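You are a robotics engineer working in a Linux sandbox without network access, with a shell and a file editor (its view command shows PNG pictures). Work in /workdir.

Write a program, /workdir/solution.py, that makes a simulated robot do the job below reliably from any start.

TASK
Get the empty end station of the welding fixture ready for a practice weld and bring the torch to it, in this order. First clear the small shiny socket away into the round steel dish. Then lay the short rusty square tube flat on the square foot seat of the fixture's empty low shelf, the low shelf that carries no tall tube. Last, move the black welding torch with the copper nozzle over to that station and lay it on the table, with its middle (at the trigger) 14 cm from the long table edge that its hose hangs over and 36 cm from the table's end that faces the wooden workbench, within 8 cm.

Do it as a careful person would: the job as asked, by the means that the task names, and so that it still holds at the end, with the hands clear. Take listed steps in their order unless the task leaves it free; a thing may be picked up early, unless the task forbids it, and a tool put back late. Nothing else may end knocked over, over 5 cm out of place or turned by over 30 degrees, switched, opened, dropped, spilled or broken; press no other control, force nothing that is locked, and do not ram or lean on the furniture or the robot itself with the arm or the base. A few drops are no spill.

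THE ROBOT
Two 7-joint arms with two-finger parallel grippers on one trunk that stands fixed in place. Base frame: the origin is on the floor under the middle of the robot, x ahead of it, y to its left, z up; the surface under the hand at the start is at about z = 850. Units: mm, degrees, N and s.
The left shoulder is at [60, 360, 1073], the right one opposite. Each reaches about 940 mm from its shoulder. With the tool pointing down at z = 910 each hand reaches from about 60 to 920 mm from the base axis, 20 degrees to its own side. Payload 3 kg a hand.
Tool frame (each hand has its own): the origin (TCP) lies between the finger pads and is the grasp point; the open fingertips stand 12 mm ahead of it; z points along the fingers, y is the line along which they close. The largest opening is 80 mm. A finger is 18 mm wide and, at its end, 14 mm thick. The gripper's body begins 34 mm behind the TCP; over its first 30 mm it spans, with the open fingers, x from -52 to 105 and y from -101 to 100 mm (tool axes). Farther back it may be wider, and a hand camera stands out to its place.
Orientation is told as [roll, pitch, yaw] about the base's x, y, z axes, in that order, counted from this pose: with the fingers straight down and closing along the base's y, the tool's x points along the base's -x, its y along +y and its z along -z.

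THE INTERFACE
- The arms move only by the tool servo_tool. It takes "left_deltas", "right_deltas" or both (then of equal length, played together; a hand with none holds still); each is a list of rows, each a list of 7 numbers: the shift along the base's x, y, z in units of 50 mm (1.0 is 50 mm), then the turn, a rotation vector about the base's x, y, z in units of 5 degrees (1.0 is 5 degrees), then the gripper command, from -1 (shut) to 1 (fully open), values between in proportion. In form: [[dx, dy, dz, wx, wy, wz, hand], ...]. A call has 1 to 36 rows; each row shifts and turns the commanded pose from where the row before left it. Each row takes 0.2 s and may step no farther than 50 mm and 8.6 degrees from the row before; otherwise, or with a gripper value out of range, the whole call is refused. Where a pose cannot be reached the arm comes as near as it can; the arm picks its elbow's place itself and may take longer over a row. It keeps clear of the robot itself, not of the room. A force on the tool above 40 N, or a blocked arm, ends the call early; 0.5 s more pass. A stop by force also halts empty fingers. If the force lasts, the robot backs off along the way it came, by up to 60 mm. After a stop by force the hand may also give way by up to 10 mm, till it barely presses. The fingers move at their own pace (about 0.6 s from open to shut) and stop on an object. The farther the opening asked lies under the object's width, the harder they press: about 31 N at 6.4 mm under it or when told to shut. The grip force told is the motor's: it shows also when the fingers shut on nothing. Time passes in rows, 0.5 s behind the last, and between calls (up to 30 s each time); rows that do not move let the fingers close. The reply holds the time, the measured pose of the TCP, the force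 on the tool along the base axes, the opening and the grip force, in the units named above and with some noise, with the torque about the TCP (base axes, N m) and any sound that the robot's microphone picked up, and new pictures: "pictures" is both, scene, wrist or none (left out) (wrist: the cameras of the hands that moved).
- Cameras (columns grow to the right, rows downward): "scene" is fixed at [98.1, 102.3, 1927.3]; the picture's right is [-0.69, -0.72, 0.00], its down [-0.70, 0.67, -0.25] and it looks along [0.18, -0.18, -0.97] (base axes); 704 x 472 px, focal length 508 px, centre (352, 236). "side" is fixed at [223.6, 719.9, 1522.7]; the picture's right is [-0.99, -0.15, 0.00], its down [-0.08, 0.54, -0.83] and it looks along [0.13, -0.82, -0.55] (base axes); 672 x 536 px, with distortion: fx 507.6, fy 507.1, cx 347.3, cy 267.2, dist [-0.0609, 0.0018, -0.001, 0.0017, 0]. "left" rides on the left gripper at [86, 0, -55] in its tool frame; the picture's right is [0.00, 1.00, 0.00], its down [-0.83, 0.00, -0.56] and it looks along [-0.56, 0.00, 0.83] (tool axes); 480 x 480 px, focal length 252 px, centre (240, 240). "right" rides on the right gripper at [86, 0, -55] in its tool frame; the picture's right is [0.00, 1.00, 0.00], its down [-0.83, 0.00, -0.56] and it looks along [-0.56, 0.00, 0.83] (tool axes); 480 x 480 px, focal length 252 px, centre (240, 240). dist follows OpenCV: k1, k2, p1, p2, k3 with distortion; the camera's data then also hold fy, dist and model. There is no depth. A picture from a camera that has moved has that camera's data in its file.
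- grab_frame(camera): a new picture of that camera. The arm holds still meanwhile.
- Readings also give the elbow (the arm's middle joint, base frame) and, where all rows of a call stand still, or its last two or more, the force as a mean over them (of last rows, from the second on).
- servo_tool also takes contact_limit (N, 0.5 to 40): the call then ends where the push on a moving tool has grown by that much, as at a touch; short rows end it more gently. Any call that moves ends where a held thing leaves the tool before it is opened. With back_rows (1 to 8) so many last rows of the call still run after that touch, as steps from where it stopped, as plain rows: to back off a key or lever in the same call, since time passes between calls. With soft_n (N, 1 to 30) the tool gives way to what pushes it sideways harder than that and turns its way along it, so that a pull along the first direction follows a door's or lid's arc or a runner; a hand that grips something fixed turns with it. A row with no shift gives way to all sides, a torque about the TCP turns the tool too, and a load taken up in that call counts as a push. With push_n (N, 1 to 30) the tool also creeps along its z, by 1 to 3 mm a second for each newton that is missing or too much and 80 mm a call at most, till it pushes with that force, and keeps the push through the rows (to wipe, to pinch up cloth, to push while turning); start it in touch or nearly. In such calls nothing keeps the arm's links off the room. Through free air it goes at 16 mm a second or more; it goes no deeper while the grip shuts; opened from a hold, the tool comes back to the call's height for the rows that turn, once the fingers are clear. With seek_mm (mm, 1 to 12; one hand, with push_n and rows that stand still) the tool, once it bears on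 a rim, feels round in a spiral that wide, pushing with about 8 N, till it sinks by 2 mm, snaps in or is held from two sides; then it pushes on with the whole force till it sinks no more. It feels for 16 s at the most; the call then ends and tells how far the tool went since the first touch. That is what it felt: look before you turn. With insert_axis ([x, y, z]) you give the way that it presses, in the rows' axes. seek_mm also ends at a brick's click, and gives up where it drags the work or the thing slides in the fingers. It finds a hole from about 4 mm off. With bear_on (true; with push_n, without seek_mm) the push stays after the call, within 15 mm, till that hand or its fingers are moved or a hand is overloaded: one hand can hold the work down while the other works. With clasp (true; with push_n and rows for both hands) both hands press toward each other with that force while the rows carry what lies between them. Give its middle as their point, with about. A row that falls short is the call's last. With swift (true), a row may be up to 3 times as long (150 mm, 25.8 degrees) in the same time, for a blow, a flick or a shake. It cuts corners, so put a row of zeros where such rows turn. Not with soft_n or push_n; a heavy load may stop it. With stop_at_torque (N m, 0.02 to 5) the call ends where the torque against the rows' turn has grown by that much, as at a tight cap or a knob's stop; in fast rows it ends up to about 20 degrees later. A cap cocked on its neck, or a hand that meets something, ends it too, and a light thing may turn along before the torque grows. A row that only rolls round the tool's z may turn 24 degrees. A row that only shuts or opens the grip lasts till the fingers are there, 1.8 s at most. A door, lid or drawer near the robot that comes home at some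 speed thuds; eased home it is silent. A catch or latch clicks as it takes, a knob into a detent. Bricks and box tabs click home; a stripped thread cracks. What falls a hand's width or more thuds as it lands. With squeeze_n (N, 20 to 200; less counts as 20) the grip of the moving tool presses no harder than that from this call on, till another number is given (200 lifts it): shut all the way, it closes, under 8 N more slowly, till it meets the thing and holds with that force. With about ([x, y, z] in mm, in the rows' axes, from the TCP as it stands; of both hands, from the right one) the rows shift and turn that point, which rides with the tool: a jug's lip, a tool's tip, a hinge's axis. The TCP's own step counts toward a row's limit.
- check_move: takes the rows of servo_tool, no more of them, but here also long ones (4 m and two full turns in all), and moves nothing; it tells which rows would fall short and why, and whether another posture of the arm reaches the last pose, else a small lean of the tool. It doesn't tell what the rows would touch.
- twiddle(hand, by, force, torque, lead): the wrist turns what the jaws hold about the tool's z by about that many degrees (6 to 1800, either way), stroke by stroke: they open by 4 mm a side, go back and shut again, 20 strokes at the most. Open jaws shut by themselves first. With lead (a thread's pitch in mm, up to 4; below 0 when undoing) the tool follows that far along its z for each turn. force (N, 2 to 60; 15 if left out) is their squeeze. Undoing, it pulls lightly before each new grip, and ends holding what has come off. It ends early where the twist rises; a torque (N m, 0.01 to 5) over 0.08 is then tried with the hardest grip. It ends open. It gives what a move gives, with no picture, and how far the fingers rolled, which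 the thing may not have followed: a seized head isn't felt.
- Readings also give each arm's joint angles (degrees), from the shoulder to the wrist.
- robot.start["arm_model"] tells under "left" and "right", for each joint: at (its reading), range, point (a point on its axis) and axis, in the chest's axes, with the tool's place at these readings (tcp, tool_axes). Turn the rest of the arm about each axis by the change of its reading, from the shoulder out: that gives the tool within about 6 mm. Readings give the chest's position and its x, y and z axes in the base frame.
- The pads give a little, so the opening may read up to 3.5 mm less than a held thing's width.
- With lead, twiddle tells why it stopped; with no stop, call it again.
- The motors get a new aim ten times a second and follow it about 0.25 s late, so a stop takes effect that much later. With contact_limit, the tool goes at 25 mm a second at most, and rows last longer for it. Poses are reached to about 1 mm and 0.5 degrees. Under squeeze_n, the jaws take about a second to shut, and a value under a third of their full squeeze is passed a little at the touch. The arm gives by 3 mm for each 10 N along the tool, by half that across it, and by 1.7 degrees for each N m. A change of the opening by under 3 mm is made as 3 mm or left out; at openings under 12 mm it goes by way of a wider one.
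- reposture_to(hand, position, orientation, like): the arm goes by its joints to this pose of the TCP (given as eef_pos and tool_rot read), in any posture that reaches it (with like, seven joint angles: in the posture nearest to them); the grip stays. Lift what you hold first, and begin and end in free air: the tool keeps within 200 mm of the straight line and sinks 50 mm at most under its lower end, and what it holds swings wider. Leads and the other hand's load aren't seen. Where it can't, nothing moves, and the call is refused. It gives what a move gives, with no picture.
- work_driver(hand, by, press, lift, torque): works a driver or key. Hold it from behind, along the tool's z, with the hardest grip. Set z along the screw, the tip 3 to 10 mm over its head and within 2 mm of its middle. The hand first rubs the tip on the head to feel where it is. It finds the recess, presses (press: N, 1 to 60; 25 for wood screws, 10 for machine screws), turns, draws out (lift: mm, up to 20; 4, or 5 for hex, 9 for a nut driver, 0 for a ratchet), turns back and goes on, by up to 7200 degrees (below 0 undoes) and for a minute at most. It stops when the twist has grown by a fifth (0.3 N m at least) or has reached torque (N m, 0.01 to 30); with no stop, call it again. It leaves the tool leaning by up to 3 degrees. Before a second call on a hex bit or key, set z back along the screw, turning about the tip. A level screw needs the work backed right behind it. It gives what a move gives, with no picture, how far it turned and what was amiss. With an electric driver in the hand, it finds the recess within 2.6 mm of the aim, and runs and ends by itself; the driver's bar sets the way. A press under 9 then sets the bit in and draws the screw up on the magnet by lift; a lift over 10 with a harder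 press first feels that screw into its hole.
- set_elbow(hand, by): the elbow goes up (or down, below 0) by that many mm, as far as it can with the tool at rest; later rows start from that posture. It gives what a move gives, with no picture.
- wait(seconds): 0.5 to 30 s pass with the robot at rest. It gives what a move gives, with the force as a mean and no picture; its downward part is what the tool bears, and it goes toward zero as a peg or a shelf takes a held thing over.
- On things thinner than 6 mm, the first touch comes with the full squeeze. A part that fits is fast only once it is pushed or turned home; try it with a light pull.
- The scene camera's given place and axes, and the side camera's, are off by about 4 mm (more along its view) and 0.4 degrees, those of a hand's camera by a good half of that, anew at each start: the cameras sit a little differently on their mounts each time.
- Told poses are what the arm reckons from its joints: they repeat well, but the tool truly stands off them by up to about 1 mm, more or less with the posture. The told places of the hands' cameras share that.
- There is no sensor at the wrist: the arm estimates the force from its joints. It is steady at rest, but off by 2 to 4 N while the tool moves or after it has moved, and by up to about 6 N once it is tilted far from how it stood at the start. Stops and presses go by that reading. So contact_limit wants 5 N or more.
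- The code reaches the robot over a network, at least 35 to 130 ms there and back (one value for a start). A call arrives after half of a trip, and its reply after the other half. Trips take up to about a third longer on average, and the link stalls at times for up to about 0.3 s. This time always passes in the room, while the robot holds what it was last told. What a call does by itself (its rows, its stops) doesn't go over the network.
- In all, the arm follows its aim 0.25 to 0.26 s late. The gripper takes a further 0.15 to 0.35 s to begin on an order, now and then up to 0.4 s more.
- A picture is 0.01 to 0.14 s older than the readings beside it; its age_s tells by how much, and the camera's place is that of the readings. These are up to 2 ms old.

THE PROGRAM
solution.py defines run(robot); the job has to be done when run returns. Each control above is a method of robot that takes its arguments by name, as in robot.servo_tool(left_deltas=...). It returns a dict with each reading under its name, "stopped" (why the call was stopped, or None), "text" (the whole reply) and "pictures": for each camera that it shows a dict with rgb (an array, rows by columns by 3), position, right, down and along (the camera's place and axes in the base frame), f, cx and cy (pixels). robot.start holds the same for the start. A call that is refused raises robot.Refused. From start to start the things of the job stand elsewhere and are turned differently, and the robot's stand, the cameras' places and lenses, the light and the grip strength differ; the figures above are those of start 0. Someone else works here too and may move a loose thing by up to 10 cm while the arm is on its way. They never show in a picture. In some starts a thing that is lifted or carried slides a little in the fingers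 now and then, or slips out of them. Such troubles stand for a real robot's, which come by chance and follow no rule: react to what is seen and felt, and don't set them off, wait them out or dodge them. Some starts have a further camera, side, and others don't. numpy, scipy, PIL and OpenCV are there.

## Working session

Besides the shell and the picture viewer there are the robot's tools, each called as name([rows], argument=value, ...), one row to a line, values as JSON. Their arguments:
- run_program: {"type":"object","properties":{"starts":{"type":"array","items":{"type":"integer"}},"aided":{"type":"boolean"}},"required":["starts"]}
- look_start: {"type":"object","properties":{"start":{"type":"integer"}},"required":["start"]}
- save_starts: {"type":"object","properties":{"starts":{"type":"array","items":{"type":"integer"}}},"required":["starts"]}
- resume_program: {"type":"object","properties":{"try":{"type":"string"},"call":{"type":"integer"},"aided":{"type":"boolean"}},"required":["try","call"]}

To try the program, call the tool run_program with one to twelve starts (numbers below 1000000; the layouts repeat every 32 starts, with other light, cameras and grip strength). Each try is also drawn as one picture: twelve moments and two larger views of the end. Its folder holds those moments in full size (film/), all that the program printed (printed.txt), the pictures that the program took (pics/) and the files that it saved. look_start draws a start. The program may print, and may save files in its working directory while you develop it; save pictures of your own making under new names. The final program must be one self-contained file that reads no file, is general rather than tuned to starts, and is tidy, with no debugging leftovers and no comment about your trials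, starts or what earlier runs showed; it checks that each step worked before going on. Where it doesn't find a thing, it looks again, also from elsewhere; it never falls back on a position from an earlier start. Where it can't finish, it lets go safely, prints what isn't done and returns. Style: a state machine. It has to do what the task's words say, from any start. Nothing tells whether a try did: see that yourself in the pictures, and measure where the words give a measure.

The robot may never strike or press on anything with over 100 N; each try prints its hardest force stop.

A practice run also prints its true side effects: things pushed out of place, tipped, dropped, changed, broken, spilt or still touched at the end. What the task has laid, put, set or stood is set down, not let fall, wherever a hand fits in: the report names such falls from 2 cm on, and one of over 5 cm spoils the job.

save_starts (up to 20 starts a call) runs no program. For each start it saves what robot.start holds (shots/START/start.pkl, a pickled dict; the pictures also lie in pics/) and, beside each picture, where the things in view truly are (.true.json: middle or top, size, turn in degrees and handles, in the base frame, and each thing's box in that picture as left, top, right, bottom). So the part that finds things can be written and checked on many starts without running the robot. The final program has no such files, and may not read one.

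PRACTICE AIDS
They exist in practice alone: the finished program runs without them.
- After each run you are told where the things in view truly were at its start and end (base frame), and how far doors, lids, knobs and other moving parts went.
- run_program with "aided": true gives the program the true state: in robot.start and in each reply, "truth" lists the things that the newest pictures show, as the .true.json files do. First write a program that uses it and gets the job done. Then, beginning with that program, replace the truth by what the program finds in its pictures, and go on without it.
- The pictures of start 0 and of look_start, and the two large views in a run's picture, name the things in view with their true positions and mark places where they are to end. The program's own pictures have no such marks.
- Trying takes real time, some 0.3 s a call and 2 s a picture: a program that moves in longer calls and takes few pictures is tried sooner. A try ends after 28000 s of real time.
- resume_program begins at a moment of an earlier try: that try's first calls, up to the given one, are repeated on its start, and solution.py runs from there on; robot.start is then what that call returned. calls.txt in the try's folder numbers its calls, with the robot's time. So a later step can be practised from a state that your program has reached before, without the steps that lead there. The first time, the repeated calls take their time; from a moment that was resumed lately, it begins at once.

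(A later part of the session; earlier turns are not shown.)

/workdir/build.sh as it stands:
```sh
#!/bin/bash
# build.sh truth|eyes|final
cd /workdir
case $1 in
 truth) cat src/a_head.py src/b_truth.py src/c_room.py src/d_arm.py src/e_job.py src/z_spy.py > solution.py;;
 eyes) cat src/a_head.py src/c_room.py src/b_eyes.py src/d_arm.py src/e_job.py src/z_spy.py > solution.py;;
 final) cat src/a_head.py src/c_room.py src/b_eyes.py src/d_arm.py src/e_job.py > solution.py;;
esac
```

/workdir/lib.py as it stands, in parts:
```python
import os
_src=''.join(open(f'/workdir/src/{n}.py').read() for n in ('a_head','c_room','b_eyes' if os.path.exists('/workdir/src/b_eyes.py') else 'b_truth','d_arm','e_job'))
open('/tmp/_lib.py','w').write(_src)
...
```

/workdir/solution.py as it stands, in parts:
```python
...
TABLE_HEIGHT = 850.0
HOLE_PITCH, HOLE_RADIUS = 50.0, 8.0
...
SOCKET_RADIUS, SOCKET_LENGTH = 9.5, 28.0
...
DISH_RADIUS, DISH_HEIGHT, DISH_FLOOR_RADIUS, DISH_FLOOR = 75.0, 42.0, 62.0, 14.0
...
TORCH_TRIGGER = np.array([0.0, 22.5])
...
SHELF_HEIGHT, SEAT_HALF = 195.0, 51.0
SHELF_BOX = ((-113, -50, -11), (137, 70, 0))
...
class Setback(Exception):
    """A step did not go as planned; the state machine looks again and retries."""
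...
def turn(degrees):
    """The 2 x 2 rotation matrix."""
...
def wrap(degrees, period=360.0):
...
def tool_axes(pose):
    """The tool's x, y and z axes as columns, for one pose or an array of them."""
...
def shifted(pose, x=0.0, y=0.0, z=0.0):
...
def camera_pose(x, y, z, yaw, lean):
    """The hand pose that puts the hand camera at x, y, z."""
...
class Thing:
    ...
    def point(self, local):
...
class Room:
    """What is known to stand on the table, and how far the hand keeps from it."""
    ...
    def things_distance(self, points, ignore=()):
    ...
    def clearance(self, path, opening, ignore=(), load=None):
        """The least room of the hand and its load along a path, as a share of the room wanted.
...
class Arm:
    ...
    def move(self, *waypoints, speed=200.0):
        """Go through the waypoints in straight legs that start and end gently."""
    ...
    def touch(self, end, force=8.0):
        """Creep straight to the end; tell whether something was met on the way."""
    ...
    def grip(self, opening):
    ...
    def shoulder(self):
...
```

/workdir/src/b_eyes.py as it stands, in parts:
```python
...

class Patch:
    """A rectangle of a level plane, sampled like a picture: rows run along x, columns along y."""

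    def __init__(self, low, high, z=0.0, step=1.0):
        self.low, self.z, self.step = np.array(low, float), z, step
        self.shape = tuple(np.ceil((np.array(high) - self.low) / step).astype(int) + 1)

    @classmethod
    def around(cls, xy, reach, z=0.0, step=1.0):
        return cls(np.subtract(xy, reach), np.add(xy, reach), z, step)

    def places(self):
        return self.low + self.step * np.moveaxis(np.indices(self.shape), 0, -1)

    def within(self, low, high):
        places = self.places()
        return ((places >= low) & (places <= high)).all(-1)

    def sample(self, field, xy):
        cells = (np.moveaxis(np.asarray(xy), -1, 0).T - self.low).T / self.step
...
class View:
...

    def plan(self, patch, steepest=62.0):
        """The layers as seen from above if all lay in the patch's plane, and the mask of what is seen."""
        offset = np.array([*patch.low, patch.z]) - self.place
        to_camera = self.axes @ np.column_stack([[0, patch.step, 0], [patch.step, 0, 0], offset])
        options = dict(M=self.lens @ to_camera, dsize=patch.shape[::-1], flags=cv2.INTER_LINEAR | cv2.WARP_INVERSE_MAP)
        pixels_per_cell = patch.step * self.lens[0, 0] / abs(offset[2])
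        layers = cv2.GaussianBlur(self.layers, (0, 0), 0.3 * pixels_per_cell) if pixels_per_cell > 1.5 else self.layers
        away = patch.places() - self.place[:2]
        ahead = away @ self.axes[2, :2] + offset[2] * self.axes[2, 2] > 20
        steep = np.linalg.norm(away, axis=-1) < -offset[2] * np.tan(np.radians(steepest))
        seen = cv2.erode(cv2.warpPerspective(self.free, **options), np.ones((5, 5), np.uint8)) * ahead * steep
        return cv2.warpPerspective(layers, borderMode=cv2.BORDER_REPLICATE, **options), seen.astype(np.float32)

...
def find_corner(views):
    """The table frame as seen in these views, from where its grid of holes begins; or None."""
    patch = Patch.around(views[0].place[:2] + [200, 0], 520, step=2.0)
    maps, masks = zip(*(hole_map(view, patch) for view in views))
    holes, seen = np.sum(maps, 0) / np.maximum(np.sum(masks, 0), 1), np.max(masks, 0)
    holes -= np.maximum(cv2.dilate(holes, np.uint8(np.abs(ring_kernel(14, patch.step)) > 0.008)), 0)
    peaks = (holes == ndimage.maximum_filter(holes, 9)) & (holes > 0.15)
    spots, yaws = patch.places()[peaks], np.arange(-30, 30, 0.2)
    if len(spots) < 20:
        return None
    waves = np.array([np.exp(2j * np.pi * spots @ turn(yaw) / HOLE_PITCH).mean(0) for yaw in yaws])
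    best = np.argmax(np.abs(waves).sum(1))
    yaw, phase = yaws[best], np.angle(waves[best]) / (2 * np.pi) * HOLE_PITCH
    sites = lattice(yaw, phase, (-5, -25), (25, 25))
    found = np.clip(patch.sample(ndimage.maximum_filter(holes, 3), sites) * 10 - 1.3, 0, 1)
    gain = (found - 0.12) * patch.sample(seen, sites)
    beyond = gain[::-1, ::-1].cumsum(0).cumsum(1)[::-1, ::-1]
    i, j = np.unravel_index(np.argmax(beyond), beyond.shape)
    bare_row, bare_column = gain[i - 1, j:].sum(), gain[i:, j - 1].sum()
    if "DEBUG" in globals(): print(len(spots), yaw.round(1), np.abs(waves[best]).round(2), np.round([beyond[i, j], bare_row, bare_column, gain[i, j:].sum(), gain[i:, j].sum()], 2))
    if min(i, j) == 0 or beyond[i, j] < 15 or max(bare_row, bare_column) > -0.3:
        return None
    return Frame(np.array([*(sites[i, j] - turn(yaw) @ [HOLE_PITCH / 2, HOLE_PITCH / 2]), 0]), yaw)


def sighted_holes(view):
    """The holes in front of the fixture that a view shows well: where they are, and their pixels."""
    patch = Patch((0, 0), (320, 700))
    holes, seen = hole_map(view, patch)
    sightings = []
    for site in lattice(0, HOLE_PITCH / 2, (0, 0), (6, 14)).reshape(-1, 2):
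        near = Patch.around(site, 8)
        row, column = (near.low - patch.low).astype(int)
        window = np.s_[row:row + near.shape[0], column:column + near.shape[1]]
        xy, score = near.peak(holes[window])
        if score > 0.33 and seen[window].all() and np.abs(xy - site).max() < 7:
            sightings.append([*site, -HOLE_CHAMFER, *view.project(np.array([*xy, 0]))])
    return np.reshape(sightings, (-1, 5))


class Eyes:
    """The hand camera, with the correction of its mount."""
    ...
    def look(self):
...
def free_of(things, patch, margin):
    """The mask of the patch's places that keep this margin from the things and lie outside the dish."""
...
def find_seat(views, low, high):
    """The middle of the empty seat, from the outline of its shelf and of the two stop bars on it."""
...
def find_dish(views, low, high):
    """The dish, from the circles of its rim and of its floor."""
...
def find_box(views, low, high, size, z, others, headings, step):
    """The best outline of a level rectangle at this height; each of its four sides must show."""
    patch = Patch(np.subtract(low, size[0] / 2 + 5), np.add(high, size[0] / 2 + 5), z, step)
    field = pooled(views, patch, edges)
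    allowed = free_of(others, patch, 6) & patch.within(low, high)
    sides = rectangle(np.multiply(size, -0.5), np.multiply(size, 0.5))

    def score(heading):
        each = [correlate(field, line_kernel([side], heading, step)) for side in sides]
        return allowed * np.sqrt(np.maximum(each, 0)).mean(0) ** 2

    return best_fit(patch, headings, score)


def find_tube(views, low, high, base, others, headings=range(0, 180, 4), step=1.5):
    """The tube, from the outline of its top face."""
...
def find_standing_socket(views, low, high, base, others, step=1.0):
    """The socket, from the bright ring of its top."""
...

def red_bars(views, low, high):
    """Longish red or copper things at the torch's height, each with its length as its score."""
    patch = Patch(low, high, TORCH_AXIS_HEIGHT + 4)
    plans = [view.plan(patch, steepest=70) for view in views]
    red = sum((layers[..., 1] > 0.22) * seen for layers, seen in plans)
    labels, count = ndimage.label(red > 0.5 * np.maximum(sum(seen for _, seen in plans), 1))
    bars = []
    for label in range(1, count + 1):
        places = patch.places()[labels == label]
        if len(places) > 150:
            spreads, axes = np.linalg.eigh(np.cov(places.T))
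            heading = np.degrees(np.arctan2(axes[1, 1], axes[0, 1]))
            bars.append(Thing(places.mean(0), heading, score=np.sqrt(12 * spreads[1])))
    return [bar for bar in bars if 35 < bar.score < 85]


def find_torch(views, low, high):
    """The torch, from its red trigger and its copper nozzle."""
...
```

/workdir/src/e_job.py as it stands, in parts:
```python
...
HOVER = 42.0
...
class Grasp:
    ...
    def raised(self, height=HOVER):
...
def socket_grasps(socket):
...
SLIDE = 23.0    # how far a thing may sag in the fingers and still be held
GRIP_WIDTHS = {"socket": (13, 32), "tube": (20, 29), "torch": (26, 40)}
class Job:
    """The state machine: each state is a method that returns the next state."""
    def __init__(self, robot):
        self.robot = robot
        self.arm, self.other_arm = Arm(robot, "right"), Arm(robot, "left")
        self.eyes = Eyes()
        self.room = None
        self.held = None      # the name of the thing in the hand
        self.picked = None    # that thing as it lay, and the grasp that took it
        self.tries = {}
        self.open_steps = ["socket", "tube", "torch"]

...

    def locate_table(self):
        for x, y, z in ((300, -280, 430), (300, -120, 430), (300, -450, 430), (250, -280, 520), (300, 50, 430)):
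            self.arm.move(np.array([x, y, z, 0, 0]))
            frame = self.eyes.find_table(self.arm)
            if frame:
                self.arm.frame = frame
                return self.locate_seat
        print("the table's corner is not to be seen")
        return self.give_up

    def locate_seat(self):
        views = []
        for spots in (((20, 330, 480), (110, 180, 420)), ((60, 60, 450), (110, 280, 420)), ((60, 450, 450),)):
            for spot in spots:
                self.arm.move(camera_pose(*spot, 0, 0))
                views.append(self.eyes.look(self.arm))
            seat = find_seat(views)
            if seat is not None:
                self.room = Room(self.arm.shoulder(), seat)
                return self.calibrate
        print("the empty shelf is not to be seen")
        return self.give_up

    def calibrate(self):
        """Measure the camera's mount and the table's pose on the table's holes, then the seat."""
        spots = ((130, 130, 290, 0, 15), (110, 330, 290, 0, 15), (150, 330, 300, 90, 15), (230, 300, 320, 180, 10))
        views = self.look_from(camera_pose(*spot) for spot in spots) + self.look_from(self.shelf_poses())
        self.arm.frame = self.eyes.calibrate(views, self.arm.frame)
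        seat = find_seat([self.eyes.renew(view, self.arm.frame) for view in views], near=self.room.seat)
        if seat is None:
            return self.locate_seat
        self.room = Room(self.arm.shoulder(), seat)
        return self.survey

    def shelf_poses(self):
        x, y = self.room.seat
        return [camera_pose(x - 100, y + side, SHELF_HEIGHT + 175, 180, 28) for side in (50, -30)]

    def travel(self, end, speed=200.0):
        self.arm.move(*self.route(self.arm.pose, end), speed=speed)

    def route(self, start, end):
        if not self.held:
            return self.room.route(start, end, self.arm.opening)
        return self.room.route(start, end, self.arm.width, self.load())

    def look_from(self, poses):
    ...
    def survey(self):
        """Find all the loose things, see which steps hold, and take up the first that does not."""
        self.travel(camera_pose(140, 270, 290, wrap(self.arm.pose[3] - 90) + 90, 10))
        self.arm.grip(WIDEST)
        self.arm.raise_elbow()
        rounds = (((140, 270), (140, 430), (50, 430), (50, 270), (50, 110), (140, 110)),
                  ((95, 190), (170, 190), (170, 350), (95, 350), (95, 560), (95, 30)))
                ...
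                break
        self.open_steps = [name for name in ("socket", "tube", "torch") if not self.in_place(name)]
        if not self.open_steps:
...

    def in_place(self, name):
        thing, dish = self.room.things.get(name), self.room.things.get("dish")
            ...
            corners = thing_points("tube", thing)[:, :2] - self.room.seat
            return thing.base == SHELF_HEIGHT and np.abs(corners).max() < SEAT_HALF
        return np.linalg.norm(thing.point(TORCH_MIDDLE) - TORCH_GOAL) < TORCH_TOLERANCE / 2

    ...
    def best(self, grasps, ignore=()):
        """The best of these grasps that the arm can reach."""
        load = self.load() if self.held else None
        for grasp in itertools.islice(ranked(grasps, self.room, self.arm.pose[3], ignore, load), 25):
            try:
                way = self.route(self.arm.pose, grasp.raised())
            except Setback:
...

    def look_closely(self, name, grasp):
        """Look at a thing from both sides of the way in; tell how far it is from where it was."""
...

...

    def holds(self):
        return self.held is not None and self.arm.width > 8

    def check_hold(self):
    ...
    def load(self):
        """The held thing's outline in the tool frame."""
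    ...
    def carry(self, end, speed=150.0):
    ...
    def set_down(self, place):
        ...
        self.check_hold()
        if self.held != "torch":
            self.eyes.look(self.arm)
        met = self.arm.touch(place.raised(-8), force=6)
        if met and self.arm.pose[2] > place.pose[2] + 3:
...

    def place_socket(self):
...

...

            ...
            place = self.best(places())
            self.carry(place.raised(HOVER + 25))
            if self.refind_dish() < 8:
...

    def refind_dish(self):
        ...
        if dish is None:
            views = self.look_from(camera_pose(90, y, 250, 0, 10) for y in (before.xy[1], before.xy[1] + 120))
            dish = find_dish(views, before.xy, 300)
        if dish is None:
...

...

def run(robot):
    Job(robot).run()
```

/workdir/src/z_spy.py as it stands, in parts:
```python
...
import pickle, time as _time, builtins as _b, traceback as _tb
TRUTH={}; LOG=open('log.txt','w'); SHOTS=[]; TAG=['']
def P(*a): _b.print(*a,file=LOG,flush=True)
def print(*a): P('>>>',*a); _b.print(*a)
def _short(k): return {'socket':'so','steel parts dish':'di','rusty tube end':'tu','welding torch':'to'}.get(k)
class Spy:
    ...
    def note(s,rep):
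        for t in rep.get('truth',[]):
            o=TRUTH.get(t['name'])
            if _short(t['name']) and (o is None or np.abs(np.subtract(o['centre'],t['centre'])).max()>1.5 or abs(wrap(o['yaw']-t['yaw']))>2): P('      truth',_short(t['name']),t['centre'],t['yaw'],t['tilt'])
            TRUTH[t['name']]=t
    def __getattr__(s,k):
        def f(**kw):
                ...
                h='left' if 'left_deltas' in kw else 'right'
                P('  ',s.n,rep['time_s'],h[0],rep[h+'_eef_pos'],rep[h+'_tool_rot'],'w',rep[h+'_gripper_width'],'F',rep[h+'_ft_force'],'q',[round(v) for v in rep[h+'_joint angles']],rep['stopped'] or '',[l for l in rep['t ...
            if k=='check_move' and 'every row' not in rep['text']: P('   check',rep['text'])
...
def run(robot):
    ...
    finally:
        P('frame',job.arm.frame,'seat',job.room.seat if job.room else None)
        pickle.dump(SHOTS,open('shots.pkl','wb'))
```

View /workdir/v/a.png

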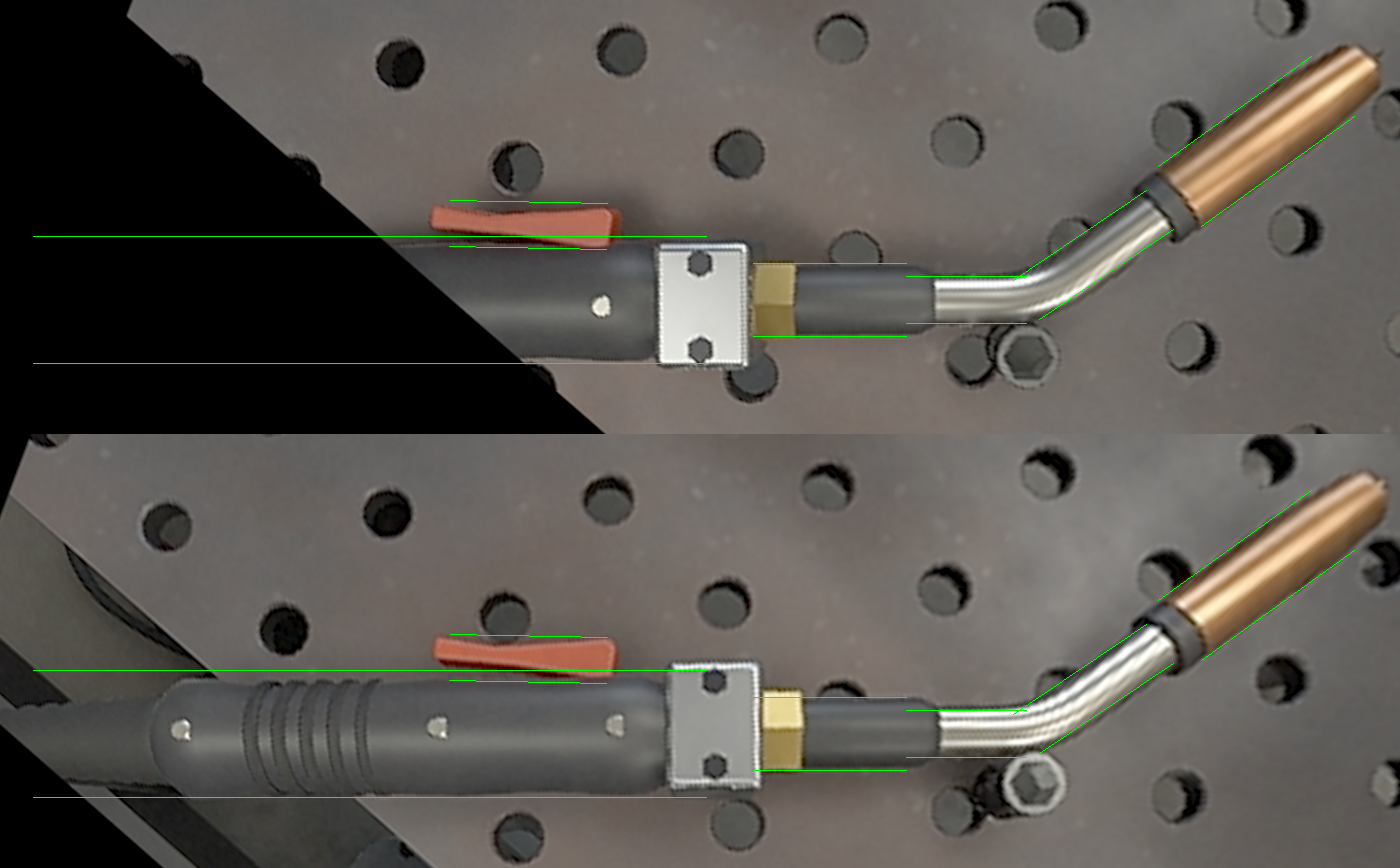

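```bash
cd /workdir && python - <<'EOF'
p='/workdir/src/b_eyes.py'; s=open(p).read()
s=s.replace("def plan(self, patch, steepest=62.0):","def plan(self, patch):").replace("< -offset[2] * np.tan(np.radians(steepest))","< -2.6 * offset[2]").replace("view.plan(patch, steepest=70)","view.plan(patch)")
s=s.replace("allowed = free_of(others, patch, 6) &","allowed = free_of(others, patch, size[1] / 2 - 2) &")
s=s.replace("def red_bars",'''def find_lying_socket(views, low, high, base, others, headings=range(0, 180, 10), step=1.0):
    """The socket on its side, from its outline."""
    size = (SOCKET_LENGTH, 2 * SOCKET_RADIUS)
    return replace(find_box(views, low, high, size, base + SOCKET_RADIUS, others, headings, step), base=base, lying=True)


def red_bars''')
s+='''

def sure(thing, least):
    """The thing if it was seen with at least this score, else None."""
    return thing if thing.score >= least else None


def find_socket(views, things):
    """The socket in the dish, or else on the table, standing or lying; or None."""
    others = {name: thing for name, thing in things.items() if name != "socket"}
    if "dish" in things:
        floor = (*around(things["dish"].xy, DISH_FLOOR_RADIUS - 12), DISH_FLOOR, {})
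        socket = sure(find_standing_socket(views, *floor), 0.15) or sure(find_lying_socket(views, *floor), 0.3)
        if socket:
            return socket
    table = (*WORK_AREA, 0.0, others)
    return sure(find_standing_socket(views, *table), 0.19) or sure(find_lying_socket(views, *table), 0.4)


def find_again(name, views, things):
    """The named thing as these close views show it near its last place; or None."""
    before = things[name]
    near = (*around(before.xy, 20), before.base, {})
    if name == "tube":
        return sure(find_tube(views, *near, before.heading + np.arange(-14, 15, 2), step=1.0), 0.25)
    if name == "socket" and before.lying:
        return sure(find_lying_socket(views, *near, before.heading + np.arange(-20, 21, 5)), 0.25)
    if name == "socket":
        return sure(find_standing_socket(views, *near), 0.19)
    trigger = before.point(TORCH_TRIGGER)
    for bar in red_bars(views, *around(trigger, 60)):
        if abs(wrap(bar.heading - before.heading, 180)) < 10:
            return replace(before, xy=before.xy + bar.xy - trigger)
    return None
'''
s=s.replace('''    @classmethod
    def around(cls, xy, reach, z=0.0, step=1.0):
        return cls(np.subtract(xy, reach), np.add(xy, reach), z, step)

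''','')
s=s.replace("Patch.around(views[0].place[:2] + [200, 0], 520, step=2.0)","Patch(*around(views[0].place[:2] + [200, 0], 520), step=2.0)").replace("Patch.around(site, 8)","Patch(*around(site, 8))")
s=s.replace("class Patch:",'''WORK_AREA = (0, 0), (315, 620)    # the table in front of the fixture


def around(xy, reach):
    """The low and the high corner of a square."""
    return np.subtract(xy, reach), np.add(xy, reach)


class Patch:''')
s=s.replace("[*(sites[i, j] - turn(yaw) @ [HOLE_PITCH / 2, HOLE_PITCH / 2]), 0]","[*(sites[i, j] - turn(yaw) @ [HOLE_PITCH / 2, HOLE_PITCH / 2]), TABLE_HEIGHT]")
import re
s=re.sub(r' *if "DEBUG" in globals.*\n','',s)
open(p,'w').write(s)

p='/workdir/src/e_job.py'; s=open(p).read()
s=s.replace("self.eyes = Eyes()","self.eyes = Eyes(self.arm)").replace("self.eyes.look(self.arm)","self.eyes.look()")
s=s.replace("""        self.tries = {}
""","""        self.doubted = None   # where a last look before a grasp did not show the thing
        self.tries = {}
""")
a=s.index("    def locate_table"); b=s.index("    def travel")
s=s[:a]+'''    def locate_table(self):
        views = []
        for spot in ((300, -280, 430), (330, -160, 430), (330, -430, 430), (300, 0, 430), (250, -280, 540)):
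            self.arm.move(np.array([*spot, 0, 0]))
            views.append(self.eyes.look())
            frame = find_corner(views) if len(views) > 1 else None
            if frame:
                self.arm.frame = frame
                return self.locate_seat
        print("the table's corner is not to be seen")
        return self.give_up

    def locate_seat(self):
        views = []
        for spot in ((20, 330, 480), (110, 180, 420), (60, 60, 450), (110, 280, 420), (60, 450, 450)):
            self.arm.move(camera_pose(*spot, 0, 0))
            views.append(self.eyes.look())
            seat = sure(find_seat(views, (300, 120), (500, 400)), 0.3) if len(views) > 1 else None
            if seat:
                self.room = Room(self.arm.shoulder(), seat.xy)
                return self.calibrate
        print("the empty shelf is not to be seen")
        return self.give_up

    def calibrate(self):
        """Measure the camera's mount and the table's pose on the table's holes, then the seat."""
        spots = ((130, 130, 290, 0, 15), (110, 330, 290, 0, 15), (150, 330, 300, 90, 15), (230, 300, 320, 180, 10))
        views = self.look_from(camera_pose(*spot) for spot in spots) + self.look_at_shelf()
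        self.eyes.calibrate(views)
        seat = sure(find_seat(views[-2:], *around(self.room.seat, 20)), 0.2)
        if seat is None:
            return self.locate_seat
        self.room = Room(self.arm.shoulder(), seat.xy)
        return self.survey

    def look_at_shelf(self):
        x, y = self.room.seat
        return self.look_from(camera_pose(x - 100, y + side, SHELF_HEIGHT + 175, 180, 38) for side in (50, -30))

'''+s[b:]
s=s.replace("""        return self.room.route(start, end, self.arm.width, self.load())
""","""        load = self.load()
        sagged = load + [0, 0, -0.7 * SLIDE] @ tool_axes(self.picked[1].pose)
        return self.room.route(start, end, self.arm.width, np.vstack([load, sagged]))
""")
a=s.index("        rounds = (((140"); b=s.index("        self.open_steps = [name for name in (\"socket\"")
s=s[:a]+'''        rounds = ([(x, y, 290, 0, 11) for x, y in ((140, 270), (140, 430), (50, 430), (50, 270), (50, 110), (140, 110))],
                  [(x, y, 320, 0, 11) for x, y in ((95, 30), (190, 60), (190, 190), (190, 350), (190, 520), (95, 560))])
        views = []
        for spots in rounds:
            views += self.look_from(camera_pose(*spot) for spot in spots)
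            things = self.take_stock(views)
            if len(things) == 4:
                break
'''+s[b:]
s=s.replace("    def in_place(self",'''    def take_stock(self, views):
        """Note the things that these views of the table show; seek the tube on the shelf, too."""
        found = {"dish": sure(find_dish(views, *WORK_AREA), 0.3),
                 "torch": sure(find_torch(views, (-60, 0), (380, 780)), 0.5)}
        things = self.room.things = {name: thing for name, thing in found.items() if thing}
        tubes = [find_tube(views, *WORK_AREA, 0.0, things)]
        if tubes[0].score < 0.38:
            shelf = self.room.seat + np.array(SHELF_BOX)[:, :2]
            tubes.append(find_tube(self.look_at_shelf(), *shelf, SHELF_HEIGHT, {}))
        tube = sure(max(tubes, key=lambda each: each.score), 0.3)
        if tube:
            things["tube"] = tube
        socket = find_socket(views, things)
        if socket:
            things["socket"] = socket
        return things

    def in_place(self''')
s=s.replace("np.abs(corners).max() < SEAT_HALF","np.abs(corners).max() < SEAT_HALF - 3")
a=s.index("    def look_closely"); b=s.index("    def holds")
s=s[:a]+'''    def look_closely(self, grasp):
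        """Views from both sides of a grasp's way in."""
        across = tool_axes(grasp.pose)[:2, 1]
        poses = []
        for side in (-1, 1):
            for reach, rise in ((35, 45), (30, 20), (15, 5), (0, 0)):
                pose = shifted(grasp.raised(HOVER + rise), *(side * reach * across))
                if not reach or self.room.clearance([grasp.raised(), pose], self.arm.opening) > 0.8:
                    poses.append(pose)
                    break
        return self.look_from(poses)

    def confirm(self, name, within):
        """Take one more look at a thing. A doubt that a new survey has settled is not raised twice."""
        xy = self.room.things[name].xy
        thing = find_again(name, [self.eyes.look()], self.room.things)
        if thing is None or np.linalg.norm(thing.xy - xy) > within:
            if self.doubted is None or np.linalg.norm(self.doubted - xy) > 3:
                self.doubted = xy
                raise Setback(f"the {name} is no longer where it was")

    def pick(self, name, grasps):
        """Take a thing by the best of the grasps that `grasps` lists for it, and lift it a little."""
        things = self.room.things
        grasp = self.best(grasps(things[name]), [name])
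        self.arm.grip(grasp.opening + 10)
        thing = find_again(name, self.look_closely(grasp), things)
        if thing is None or np.linalg.norm(thing.xy - things[name].xy) > 10:
            raise Setback(f"the {name} is not where it was seen")
        things[name] = thing
        grasp = self.best(grasps(thing), [name])
        self.travel(grasp.raised())
        self.confirm(name, 5)
        self.arm.grip(grasp.opening)
        if self.arm.touch(grasp.pose):
            raise Setback(f"the hand met something on its way down to the {name}")
        if name == "torch":
            self.confirm(name, 11)
        self.arm.grip(0)
        if not GRIP_WIDTHS[name][0] < self.arm.width < GRIP_WIDTHS[name][1]:
            self.arm.grip(grasp.opening)
            raise Setback(f"the fingers did not close on the {name}")
        self.held, self.picked = name, (things.pop(name), grasp)
        self.arm.move(grasp.raised(), speed=80)
        self.check_hold()

'''+s[b:]
s=s.replace("""        if self.held != "torch":
            self.eyes.look()
""","")
s=s.replace("place.raised(HOVER + 25)","place.raised(HOVER + 12)")
s=s.replace("""        views = [self.eyes.look()]
        dish = find_dish(views, before.xy, 130)
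""","""        dish = sure(find_dish([self.eyes.look()], *around(before.xy, 30)), 0.25)
""").replace("""            views = self.look_from(camera_pose(90, y, 250, 0, 10) for y in (before.xy[1], before.xy[1] + 120))
            dish = find_dish(views, before.xy, 300)""","""            views = self.look_from(camera_pose(90, before.xy[1] + side, 250, 0, 10) for side in (0, 120))
            dish = sure(find_dish(views, *around(before.xy, 150)), 0.3)""")
open(p,'w').write(s)

p='/workdir/src/z_spy.py'; s=open(p).read()
s=s.replace("def run(robot):",'''def _logged(f):
    def g(*a,**k):
        t=f(*a,**k); P('    ',f.__name__,len(a[0]),t and ((np.round(t.xy,1).tolist(),round(float(t.heading),1),t.base,'%.2f'%t.score) if isinstance(t,Thing) else t)); return t
    g.__name__=f.__name__; return g
for _n in 'find_corner find_seat find_dish find_torch find_tube find_standing_socket find_lying_socket'.split(): globals()[_n]=_logged(globals()[_n])
def run(robot):''')
s=s.replace("P('      truth',_short(t['name']),t['centre'],t['yaw'],t['tilt'])","P('      truth',_short(t['name']),(np.array(t['centre'])-CORNER[0]).tolist(),t['yaw'],t['tilt'])")
s=s.replace("        for t in rep.get('truth',[]):\n","        for t in sorted(rep.get('truth',[]),key=lambda t:t['name']!='left foot seat'):\n            if t['name']=='left foot seat': CORNER[0]=np.array(t['top'])-[396,232,195]\n")
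s=s.replace("TRUTH={};","TRUTH={}; CORNER=[np.zeros(3)];")
s=s.replace("h[0],rep[h+'_eef_pos'],","h[0],(rep[h+'_eef_pos']-CORNER[0]).round(1).tolist(),")
s=s.replace("job.room.seat if job.room else None)","job.room.seat if job.room else None,'mount',job.eyes.mount.round(2)); pickle.dump((job.eyes.mount,job.arm.frame.origin,job.arm.frame.yaw),open('cal.pkl','wb'))")
open(p,'w').write(s)
EOF
cat > lg.sh <<'EOF'
#!/bin/bash
# compact log: perception, states, truth, stops
grep -E "find_|STATE|truth|>>>|check|stopped|frame|Error|line " runs/$1/log.txt | sed 's/; the commanded pose.*//; s/(right hand): the force on the tool changed by as much as was asked/TOUCH/; s/ q \[[^]]*\]//; s/find_//; s/  */ /g' | cut -c1-${2:-130}
EOF
cat > odd.py <<'EOF'
# dev: make odd states, then let the job go on
_survey=Job.survey; _N=[0]
def _odd(self):
    nxt=_survey(self)
    if _N[0]: return nxt
    _N[0]=1; TAG[0]='odd'
    so=self.room.things['socket']
    self.pick('socket',lambda s:[g for g in socket_grasps(s) if g.pose[4]>=30])
    best=max(((x,y) for x in (100,140,180) for y in range(200,420,20)),key=lambda p:self.room.things_distance(np.array([[*p,15.]])))
    rng=np.random.default_rng(int(so.xy[0]))
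    self.carry(np.array([*best,120,rng.uniform(-60,60),-26]))
    self.arm.move(np.array([*best,42,self.arm.pose[3],-26]))
    self.arm.grip(50); self.held=None; self.arm.move(shifted(self.arm.pose,z=80))
    return self.survey
_odd.__name__='survey'; Job.survey=_odd
EOF
./build.sh eyes; cat odd.py >> solution.py; python -c "import solution" ; rm -f log.txt
```

```text
(no output)
```

run_program(starts=[34,50,45], aided=true)

```text
start 34: the program ran to its end; ended at 172 s after 115 calls; force stops 0; side effects: none; picture: runs/009_start34/film.png
truly, at the start (base frame, mm): socket middle [382.0, -33.0, 864.0], turned 160.0 degrees; steel parts dish middle [453.0, -233.0, 871.0], turned 164.0 degrees; rusty tube end middle [452.0, -38.0, 863.0], turned -161.0 degrees; left foot seat top [696.0, -68.0, 1045.0], turned 90.0 degrees; welding torch middle [413.0, 204.0, 868.0], turned 90.0 degrees; welding table rear corner top [435.0, -90.0, 850.0], turned 90.0 degrees; middle clamp bar middle [736.0, 212.0, 1182.0], turned to 0.0 degrees (shut -1.0, open 82.0); left push clamp lever middle [729.0, -136.0, 1336.0], turned to 98.0 degrees (shut 0.0, open 98.0); welding fixture middle [713.0, 202.0, 1156.0], turned 90.0 degrees; left clamp bar middle [737.0, -112.0, 1381.0], turned to 0.0 degrees (shut -1.0, open 82.0); mitred upright middle [696.0, 469.0, 1299.0], turned -90.0 degrees; middle clamp lever middle [872.0, 212.0, 1168.0], turned to -0.0 degrees (shut 0.0, open 58.0); foot plate middle [691.0, 476.0, 1048.0], turned 90.0 degrees; gas nozzle middle [571.0, 115.0, 872.0], turned 90.0 degrees; torch trigger middle [380.0, 221.0, 867.0], slid to -0.0 (shut 0.0, open 5.0)
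truly, at the end (base frame, mm): socket middle [400.0, 32.0, 859.0], turned 86.0 degrees; steel parts dish middle [453.0, -233.0, 871.0], turned 164.0 degrees; rusty tube end middle [452.0, -38.0, 863.0], turned -161.0 degrees; left foot seat top [696.0, -68.0, 1045.0], turned 90.0 degrees; welding torch middle [413.0, 204.0, 868.0], turned 90.0 degrees; welding table rear corner top [435.0, -90.0, 850.0], turned 90.0 degrees; gas nozzle middle [571.0, 115.0, 872.0], turned 90.0 degrees; knurled table bolt middle [675.0, 25.0, 862.0], turned 90.0 degrees; welding fixture middle [713.0, 202.0, 1156.0], turned 90.0 degrees; torch trigger middle [380.0, 221.0, 867.0], slid to -0.0 (shut 0.0, open 5.0); left push clamp lever middle [729.0, -136.0, 1336.0], turned to 98.0 degrees (shut 0.0, open 98.0); middle clamp bar middle [736.0, 212.0, 1182.0], turned to 0.0 degrees (shut -1.0, open 82.0); mitred upright middle [696.0, 469.0, 1299.0], turned -90.0 degrees; left clamp bar middle [737.0, -112.0, 1381.0], turned to 0.0 degrees (shut -1.0, open 82.0); knurled table bolt middle [775.0, -25.0, 862.0], turned 90.0 degrees
truly, parts that move: middle clamp bar turns from -1 (shut) to 82 (open) degrees: 0 at the start, 0 to 0 on the way, 0 at the end; left push clamp lever turns from 0 (shut) to 98 (open) degrees: 98 at the start, 98 to 98 on the way, 98 at the end; left clamp bar turns from -1 (shut) to 82 (open) degrees: 0 at the start, 0 to 0 on the way, 0 at the end; middle clamp lever turns from 0 (shut) to 58 (open) degrees: -0 at the start, -0 to -0 on the way, -0 at the end; torch trigger slides from 0 (shut) to 5 (open) mm: -0 at the start, -0 to -0 on the way, -0 at the end
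survey: the arm fell short of its aim
recover: the arm fell short of its aim
recover: the arm fell short of its aim
recover: the arm fell short of its aim
recover: the arm fell short of its aim
recover: the arm fell short of its aim
recover: the arm fell short of its aim
recover: the arm fell short of its aim
recover: the arm fell short of its aim
recover: the arm fell short of its aim
recover: the arm fell short of its aim
recover: the arm fell short of its aim
recover: the arm fell short of its aim
recover: the arm fell short of its aim
recover: the arm fell short of its aim
recover: the arm fell short of its aim
recover: the arm fell short of its aim
recover: the arm fell short of its aim
recover: the arm fell short of its aim
recover: the arm fell short of its aim
recover: the arm fell short of its aim
recover: the arm fell short of its aim
recover: the arm fell short of its aim
recover: the arm fell short of its aim
recover: the arm fell short of its aim
recover: the arm fell short of its aim
recover: the arm fell short of its aim
recover: the arm fell short of its aim
recover: the arm fell short of its aim
recover: the arm fell short of its aim
recover: the arm fell short of its aim
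recover: the arm fell short of its aim
recover: the arm fell short of its aim
recover keeps failing
Not done: the socket is not seen in the dish; the tube is not seen on the seat; the torch is not seen at the station

start 50: the program ran to its end; ended at 1489 s after 920 calls; force stops 0; side effects: none; picture: runs/009_start50/film.png
truly, at the start (base frame, mm): socket middle [415.0, -185.0, 864.0], turned -96.0 degrees; steel parts dish middle [335.0, -323.0, 871.0], turned -70.0 degrees; rusty tube end middle [351.0, -104.0, 863.0], turned -96.0 degrees; left foot seat top [646.0, -218.0, 1045.0], turned 90.0 degrees; welding torch middle [353.0, 34.0, 868.0], turned 79.0 degrees; welding table rear corner top [385.0, -240.0, 850.0], turned 90.0 degrees; middle clamp bar middle [686.0, 62.0, 1182.0], turned to 0.0 degrees (shut -1.0, open 82.0); mitred upright middle [646.0, 319.0, 1299.0], turned -90.0 degrees; welding fixture middle [663.0, 52.0, 1156.0], turned 90.0 degrees; middle clamp lever middle [822.0, 62.0, 1168.0], turned to -0.0 degrees (shut 0.0, open 58.0); foot plate middle [641.0, 326.0, 1048.0], turned 90.0 degrees; gas nozzle middle [491.0, -83.0, 872.0], turned 79.0 degrees; torch trigger middle [323.0, 57.0, 867.0], slid to -0.0 (shut 0.0, open 5.0)
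truly, at the end (base frame, mm): socket middle [299.0, -180.0, 858.0], turned 95.0 degrees; steel parts dish middle [335.0, -323.0, 871.0], turned -70.0 degrees; rusty tube end middle [351.0, -104.0, 863.0], turned -96.0 degrees; left foot seat top [646.0, -218.0, 1045.0], turned 90.0 degrees; welding torch middle [353.0, 34.0, 868.0], turned 79.0 degrees; welding table rear corner top [385.0, -240.0, 850.0], turned 90.0 degrees; gas nozzle middle [491.0, -83.0, 872.0], turned 79.0 degrees; torch trigger middle [323.0, 57.0, 867.0], slid to -0.0 (shut 0.0, open 5.0); knurled table bolt middle [625.0, -125.0, 862.0], turned 90.0 degrees; welding fixture middle [663.0, 52.0, 1156.0], turned 90.0 degrees; middle clamp bar middle [686.0, 62.0, 1182.0], turned to 0.0 degrees (shut -1.0, open 82.0); knurled table bolt middle [725.0, -175.0, 862.0], turned 90.0 degrees; mitred upright middle [646.0, 319.0, 1299.0], turned -90.0 degrees
truly, parts that move: middle clamp bar turns from -1 (shut) to 82 (open) degrees: 0 at the start, 0 to 0 on the way, 0 at the end; middle clamp lever turns from 0 (shut) to 58 (open) degrees: -0 at the start, -0 to -0 on the way, -0 at the end; torch trigger slides from 0 (shut) to 5 (open) mm: -0 at the start, -0 to -0 on the way, -0 at the end
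survey: the socket is not to be seen
survey: the socket is not to be seen
survey: the socket is not to be seen
survey: the socket is not to be seen
survey: the socket is not to be seen
survey: the socket is not to be seen
survey: the socket is not to be seen
survey: the socket is not to be seen
survey: the socket is not to be seen
survey: the socket is not to be seen
survey: the socket is not to be seen
survey: the socket is not to be seen
survey: the socket is not to be seen
survey: the socket is not to be seen
survey: the socket is not to be seen
survey: the socket is not to be seen
survey: the socket is not to be seen
survey: the socket is not to be seen
survey: the socket is not to be seen
survey: the socket is not to be seen
survey: the socket is not to be seen
survey: the socket is not to be seen
survey: the socket is not to be seen
survey: the socket is not to be seen
survey: the socket is not to be seen
survey: the socket is not to be seen
survey: the socket is not to be seen
survey: the socket is not to be seen
survey: the socket is not to be seen
survey: the socket is not to be seen
survey: the socket is not to be seen
survey keeps failing
Not done: the socket is not seen in the dish; the tube is not seen on the seat; the torch is not seen at the station

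start 45: the program ran to its end; ended at 313 s after 193 calls; force stops 0; side effects: none; picture: runs/009_start45/film.png
truly, at the start (base frame, mm): socket middle [342.0, -119.0, 864.0], turned -142.0 degrees; steel parts dish middle [389.0, -320.0, 871.0], turned -69.0 degrees; rusty tube end middle [417.0, -183.0, 863.0], turned -5.0 degrees; left foot seat top [696.0, -218.0, 1045.0], turned 90.0 degrees; welding torch middle [413.0, 54.0, 868.0], turned 90.0 degrees; welding table rear corner top [435.0, -240.0, 850.0], turned 90.0 degrees; middle clamp bar middle [736.0, 62.0, 1182.0], turned to 0.0 degrees (shut -1.0, open 82.0); mitred upright middle [696.0, 319.0, 1299.0], turned -90.0 degrees; welding fixture middle [713.0, 52.0, 1156.0], turned 90.0 degrees; left clamp bar middle [737.0, -262.0, 1381.0], turned to 0.0 degrees (shut -1.0, open 82.0); foot plate middle [691.0, 326.0, 1048.0], turned 90.0 degrees; middle clamp lever middle [872.0, 62.0, 1168.0], turned to -0.0 degrees (shut 0.0, open 58.0); torch trigger middle [380.0, 71.0, 867.0], slid to -0.0 (shut 0.0, open 5.0); gas nozzle middle [571.0, -35.0, 872.0], turned 90.0 degrees
truly, at the end (base frame, mm): socket middle [390.0, -320.0, 878.0], turned -141.0 degrees; steel parts dish middle [389.0, -320.0, 871.0], turned -69.0 degrees; rusty tube end middle [700.0, -217.0, 1058.0], turned -180.0 degrees; left foot seat top [696.0, -218.0, 1045.0], turned 90.0 degrees; welding torch middle [447.0, -91.0, 868.0], turned 70.0 degrees; welding table rear corner top [435.0, -240.0, 850.0], turned 90.0 degrees; torch trigger middle [421.0, -64.0, 868.0], slid to -0.0 (shut 0.0, open 5.0); gas nozzle middle [565.0, -228.0, 868.0], turned 70.0 degrees; knurled table bolt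 middle [675.0, -125.0, 862.0], turned 90.0 degrees; welding fixture middle [713.0, 52.0, 1156.0], turned 90.0 degrees; middle clamp bar middle [736.0, 62.0, 1182.0], turned to -0.0 degrees (shut -1.0, open 82.0); left clamp bar middle [737.0, -262.0, 1381.0], turned to -0.0 degrees (shut -1.0, open 82.0); knurled table bolt middle [775.0, -175.0, 862.0], turned 90.0 degrees
truly, parts that move: middle clamp bar turns from -1 (shut) to 82 (open) degrees: 0 at the start, 0 to 0 on the way, -0 at the end; left clamp bar turns from -1 (shut) to 82 (open) degrees: 0 at the start, 0 to 0 on the way, -0 at the end; middle clamp lever turns from 0 (shut) to 58 (open) degrees: -0 at the start, -0 to -0 on the way, -0 at the end; torch trigger slides from 0 (shut) to 5 (open) mm: -0 at the start, -0 to -0 on the way, -0 at the end
survey: the socket is no longer where it was
Done.
```

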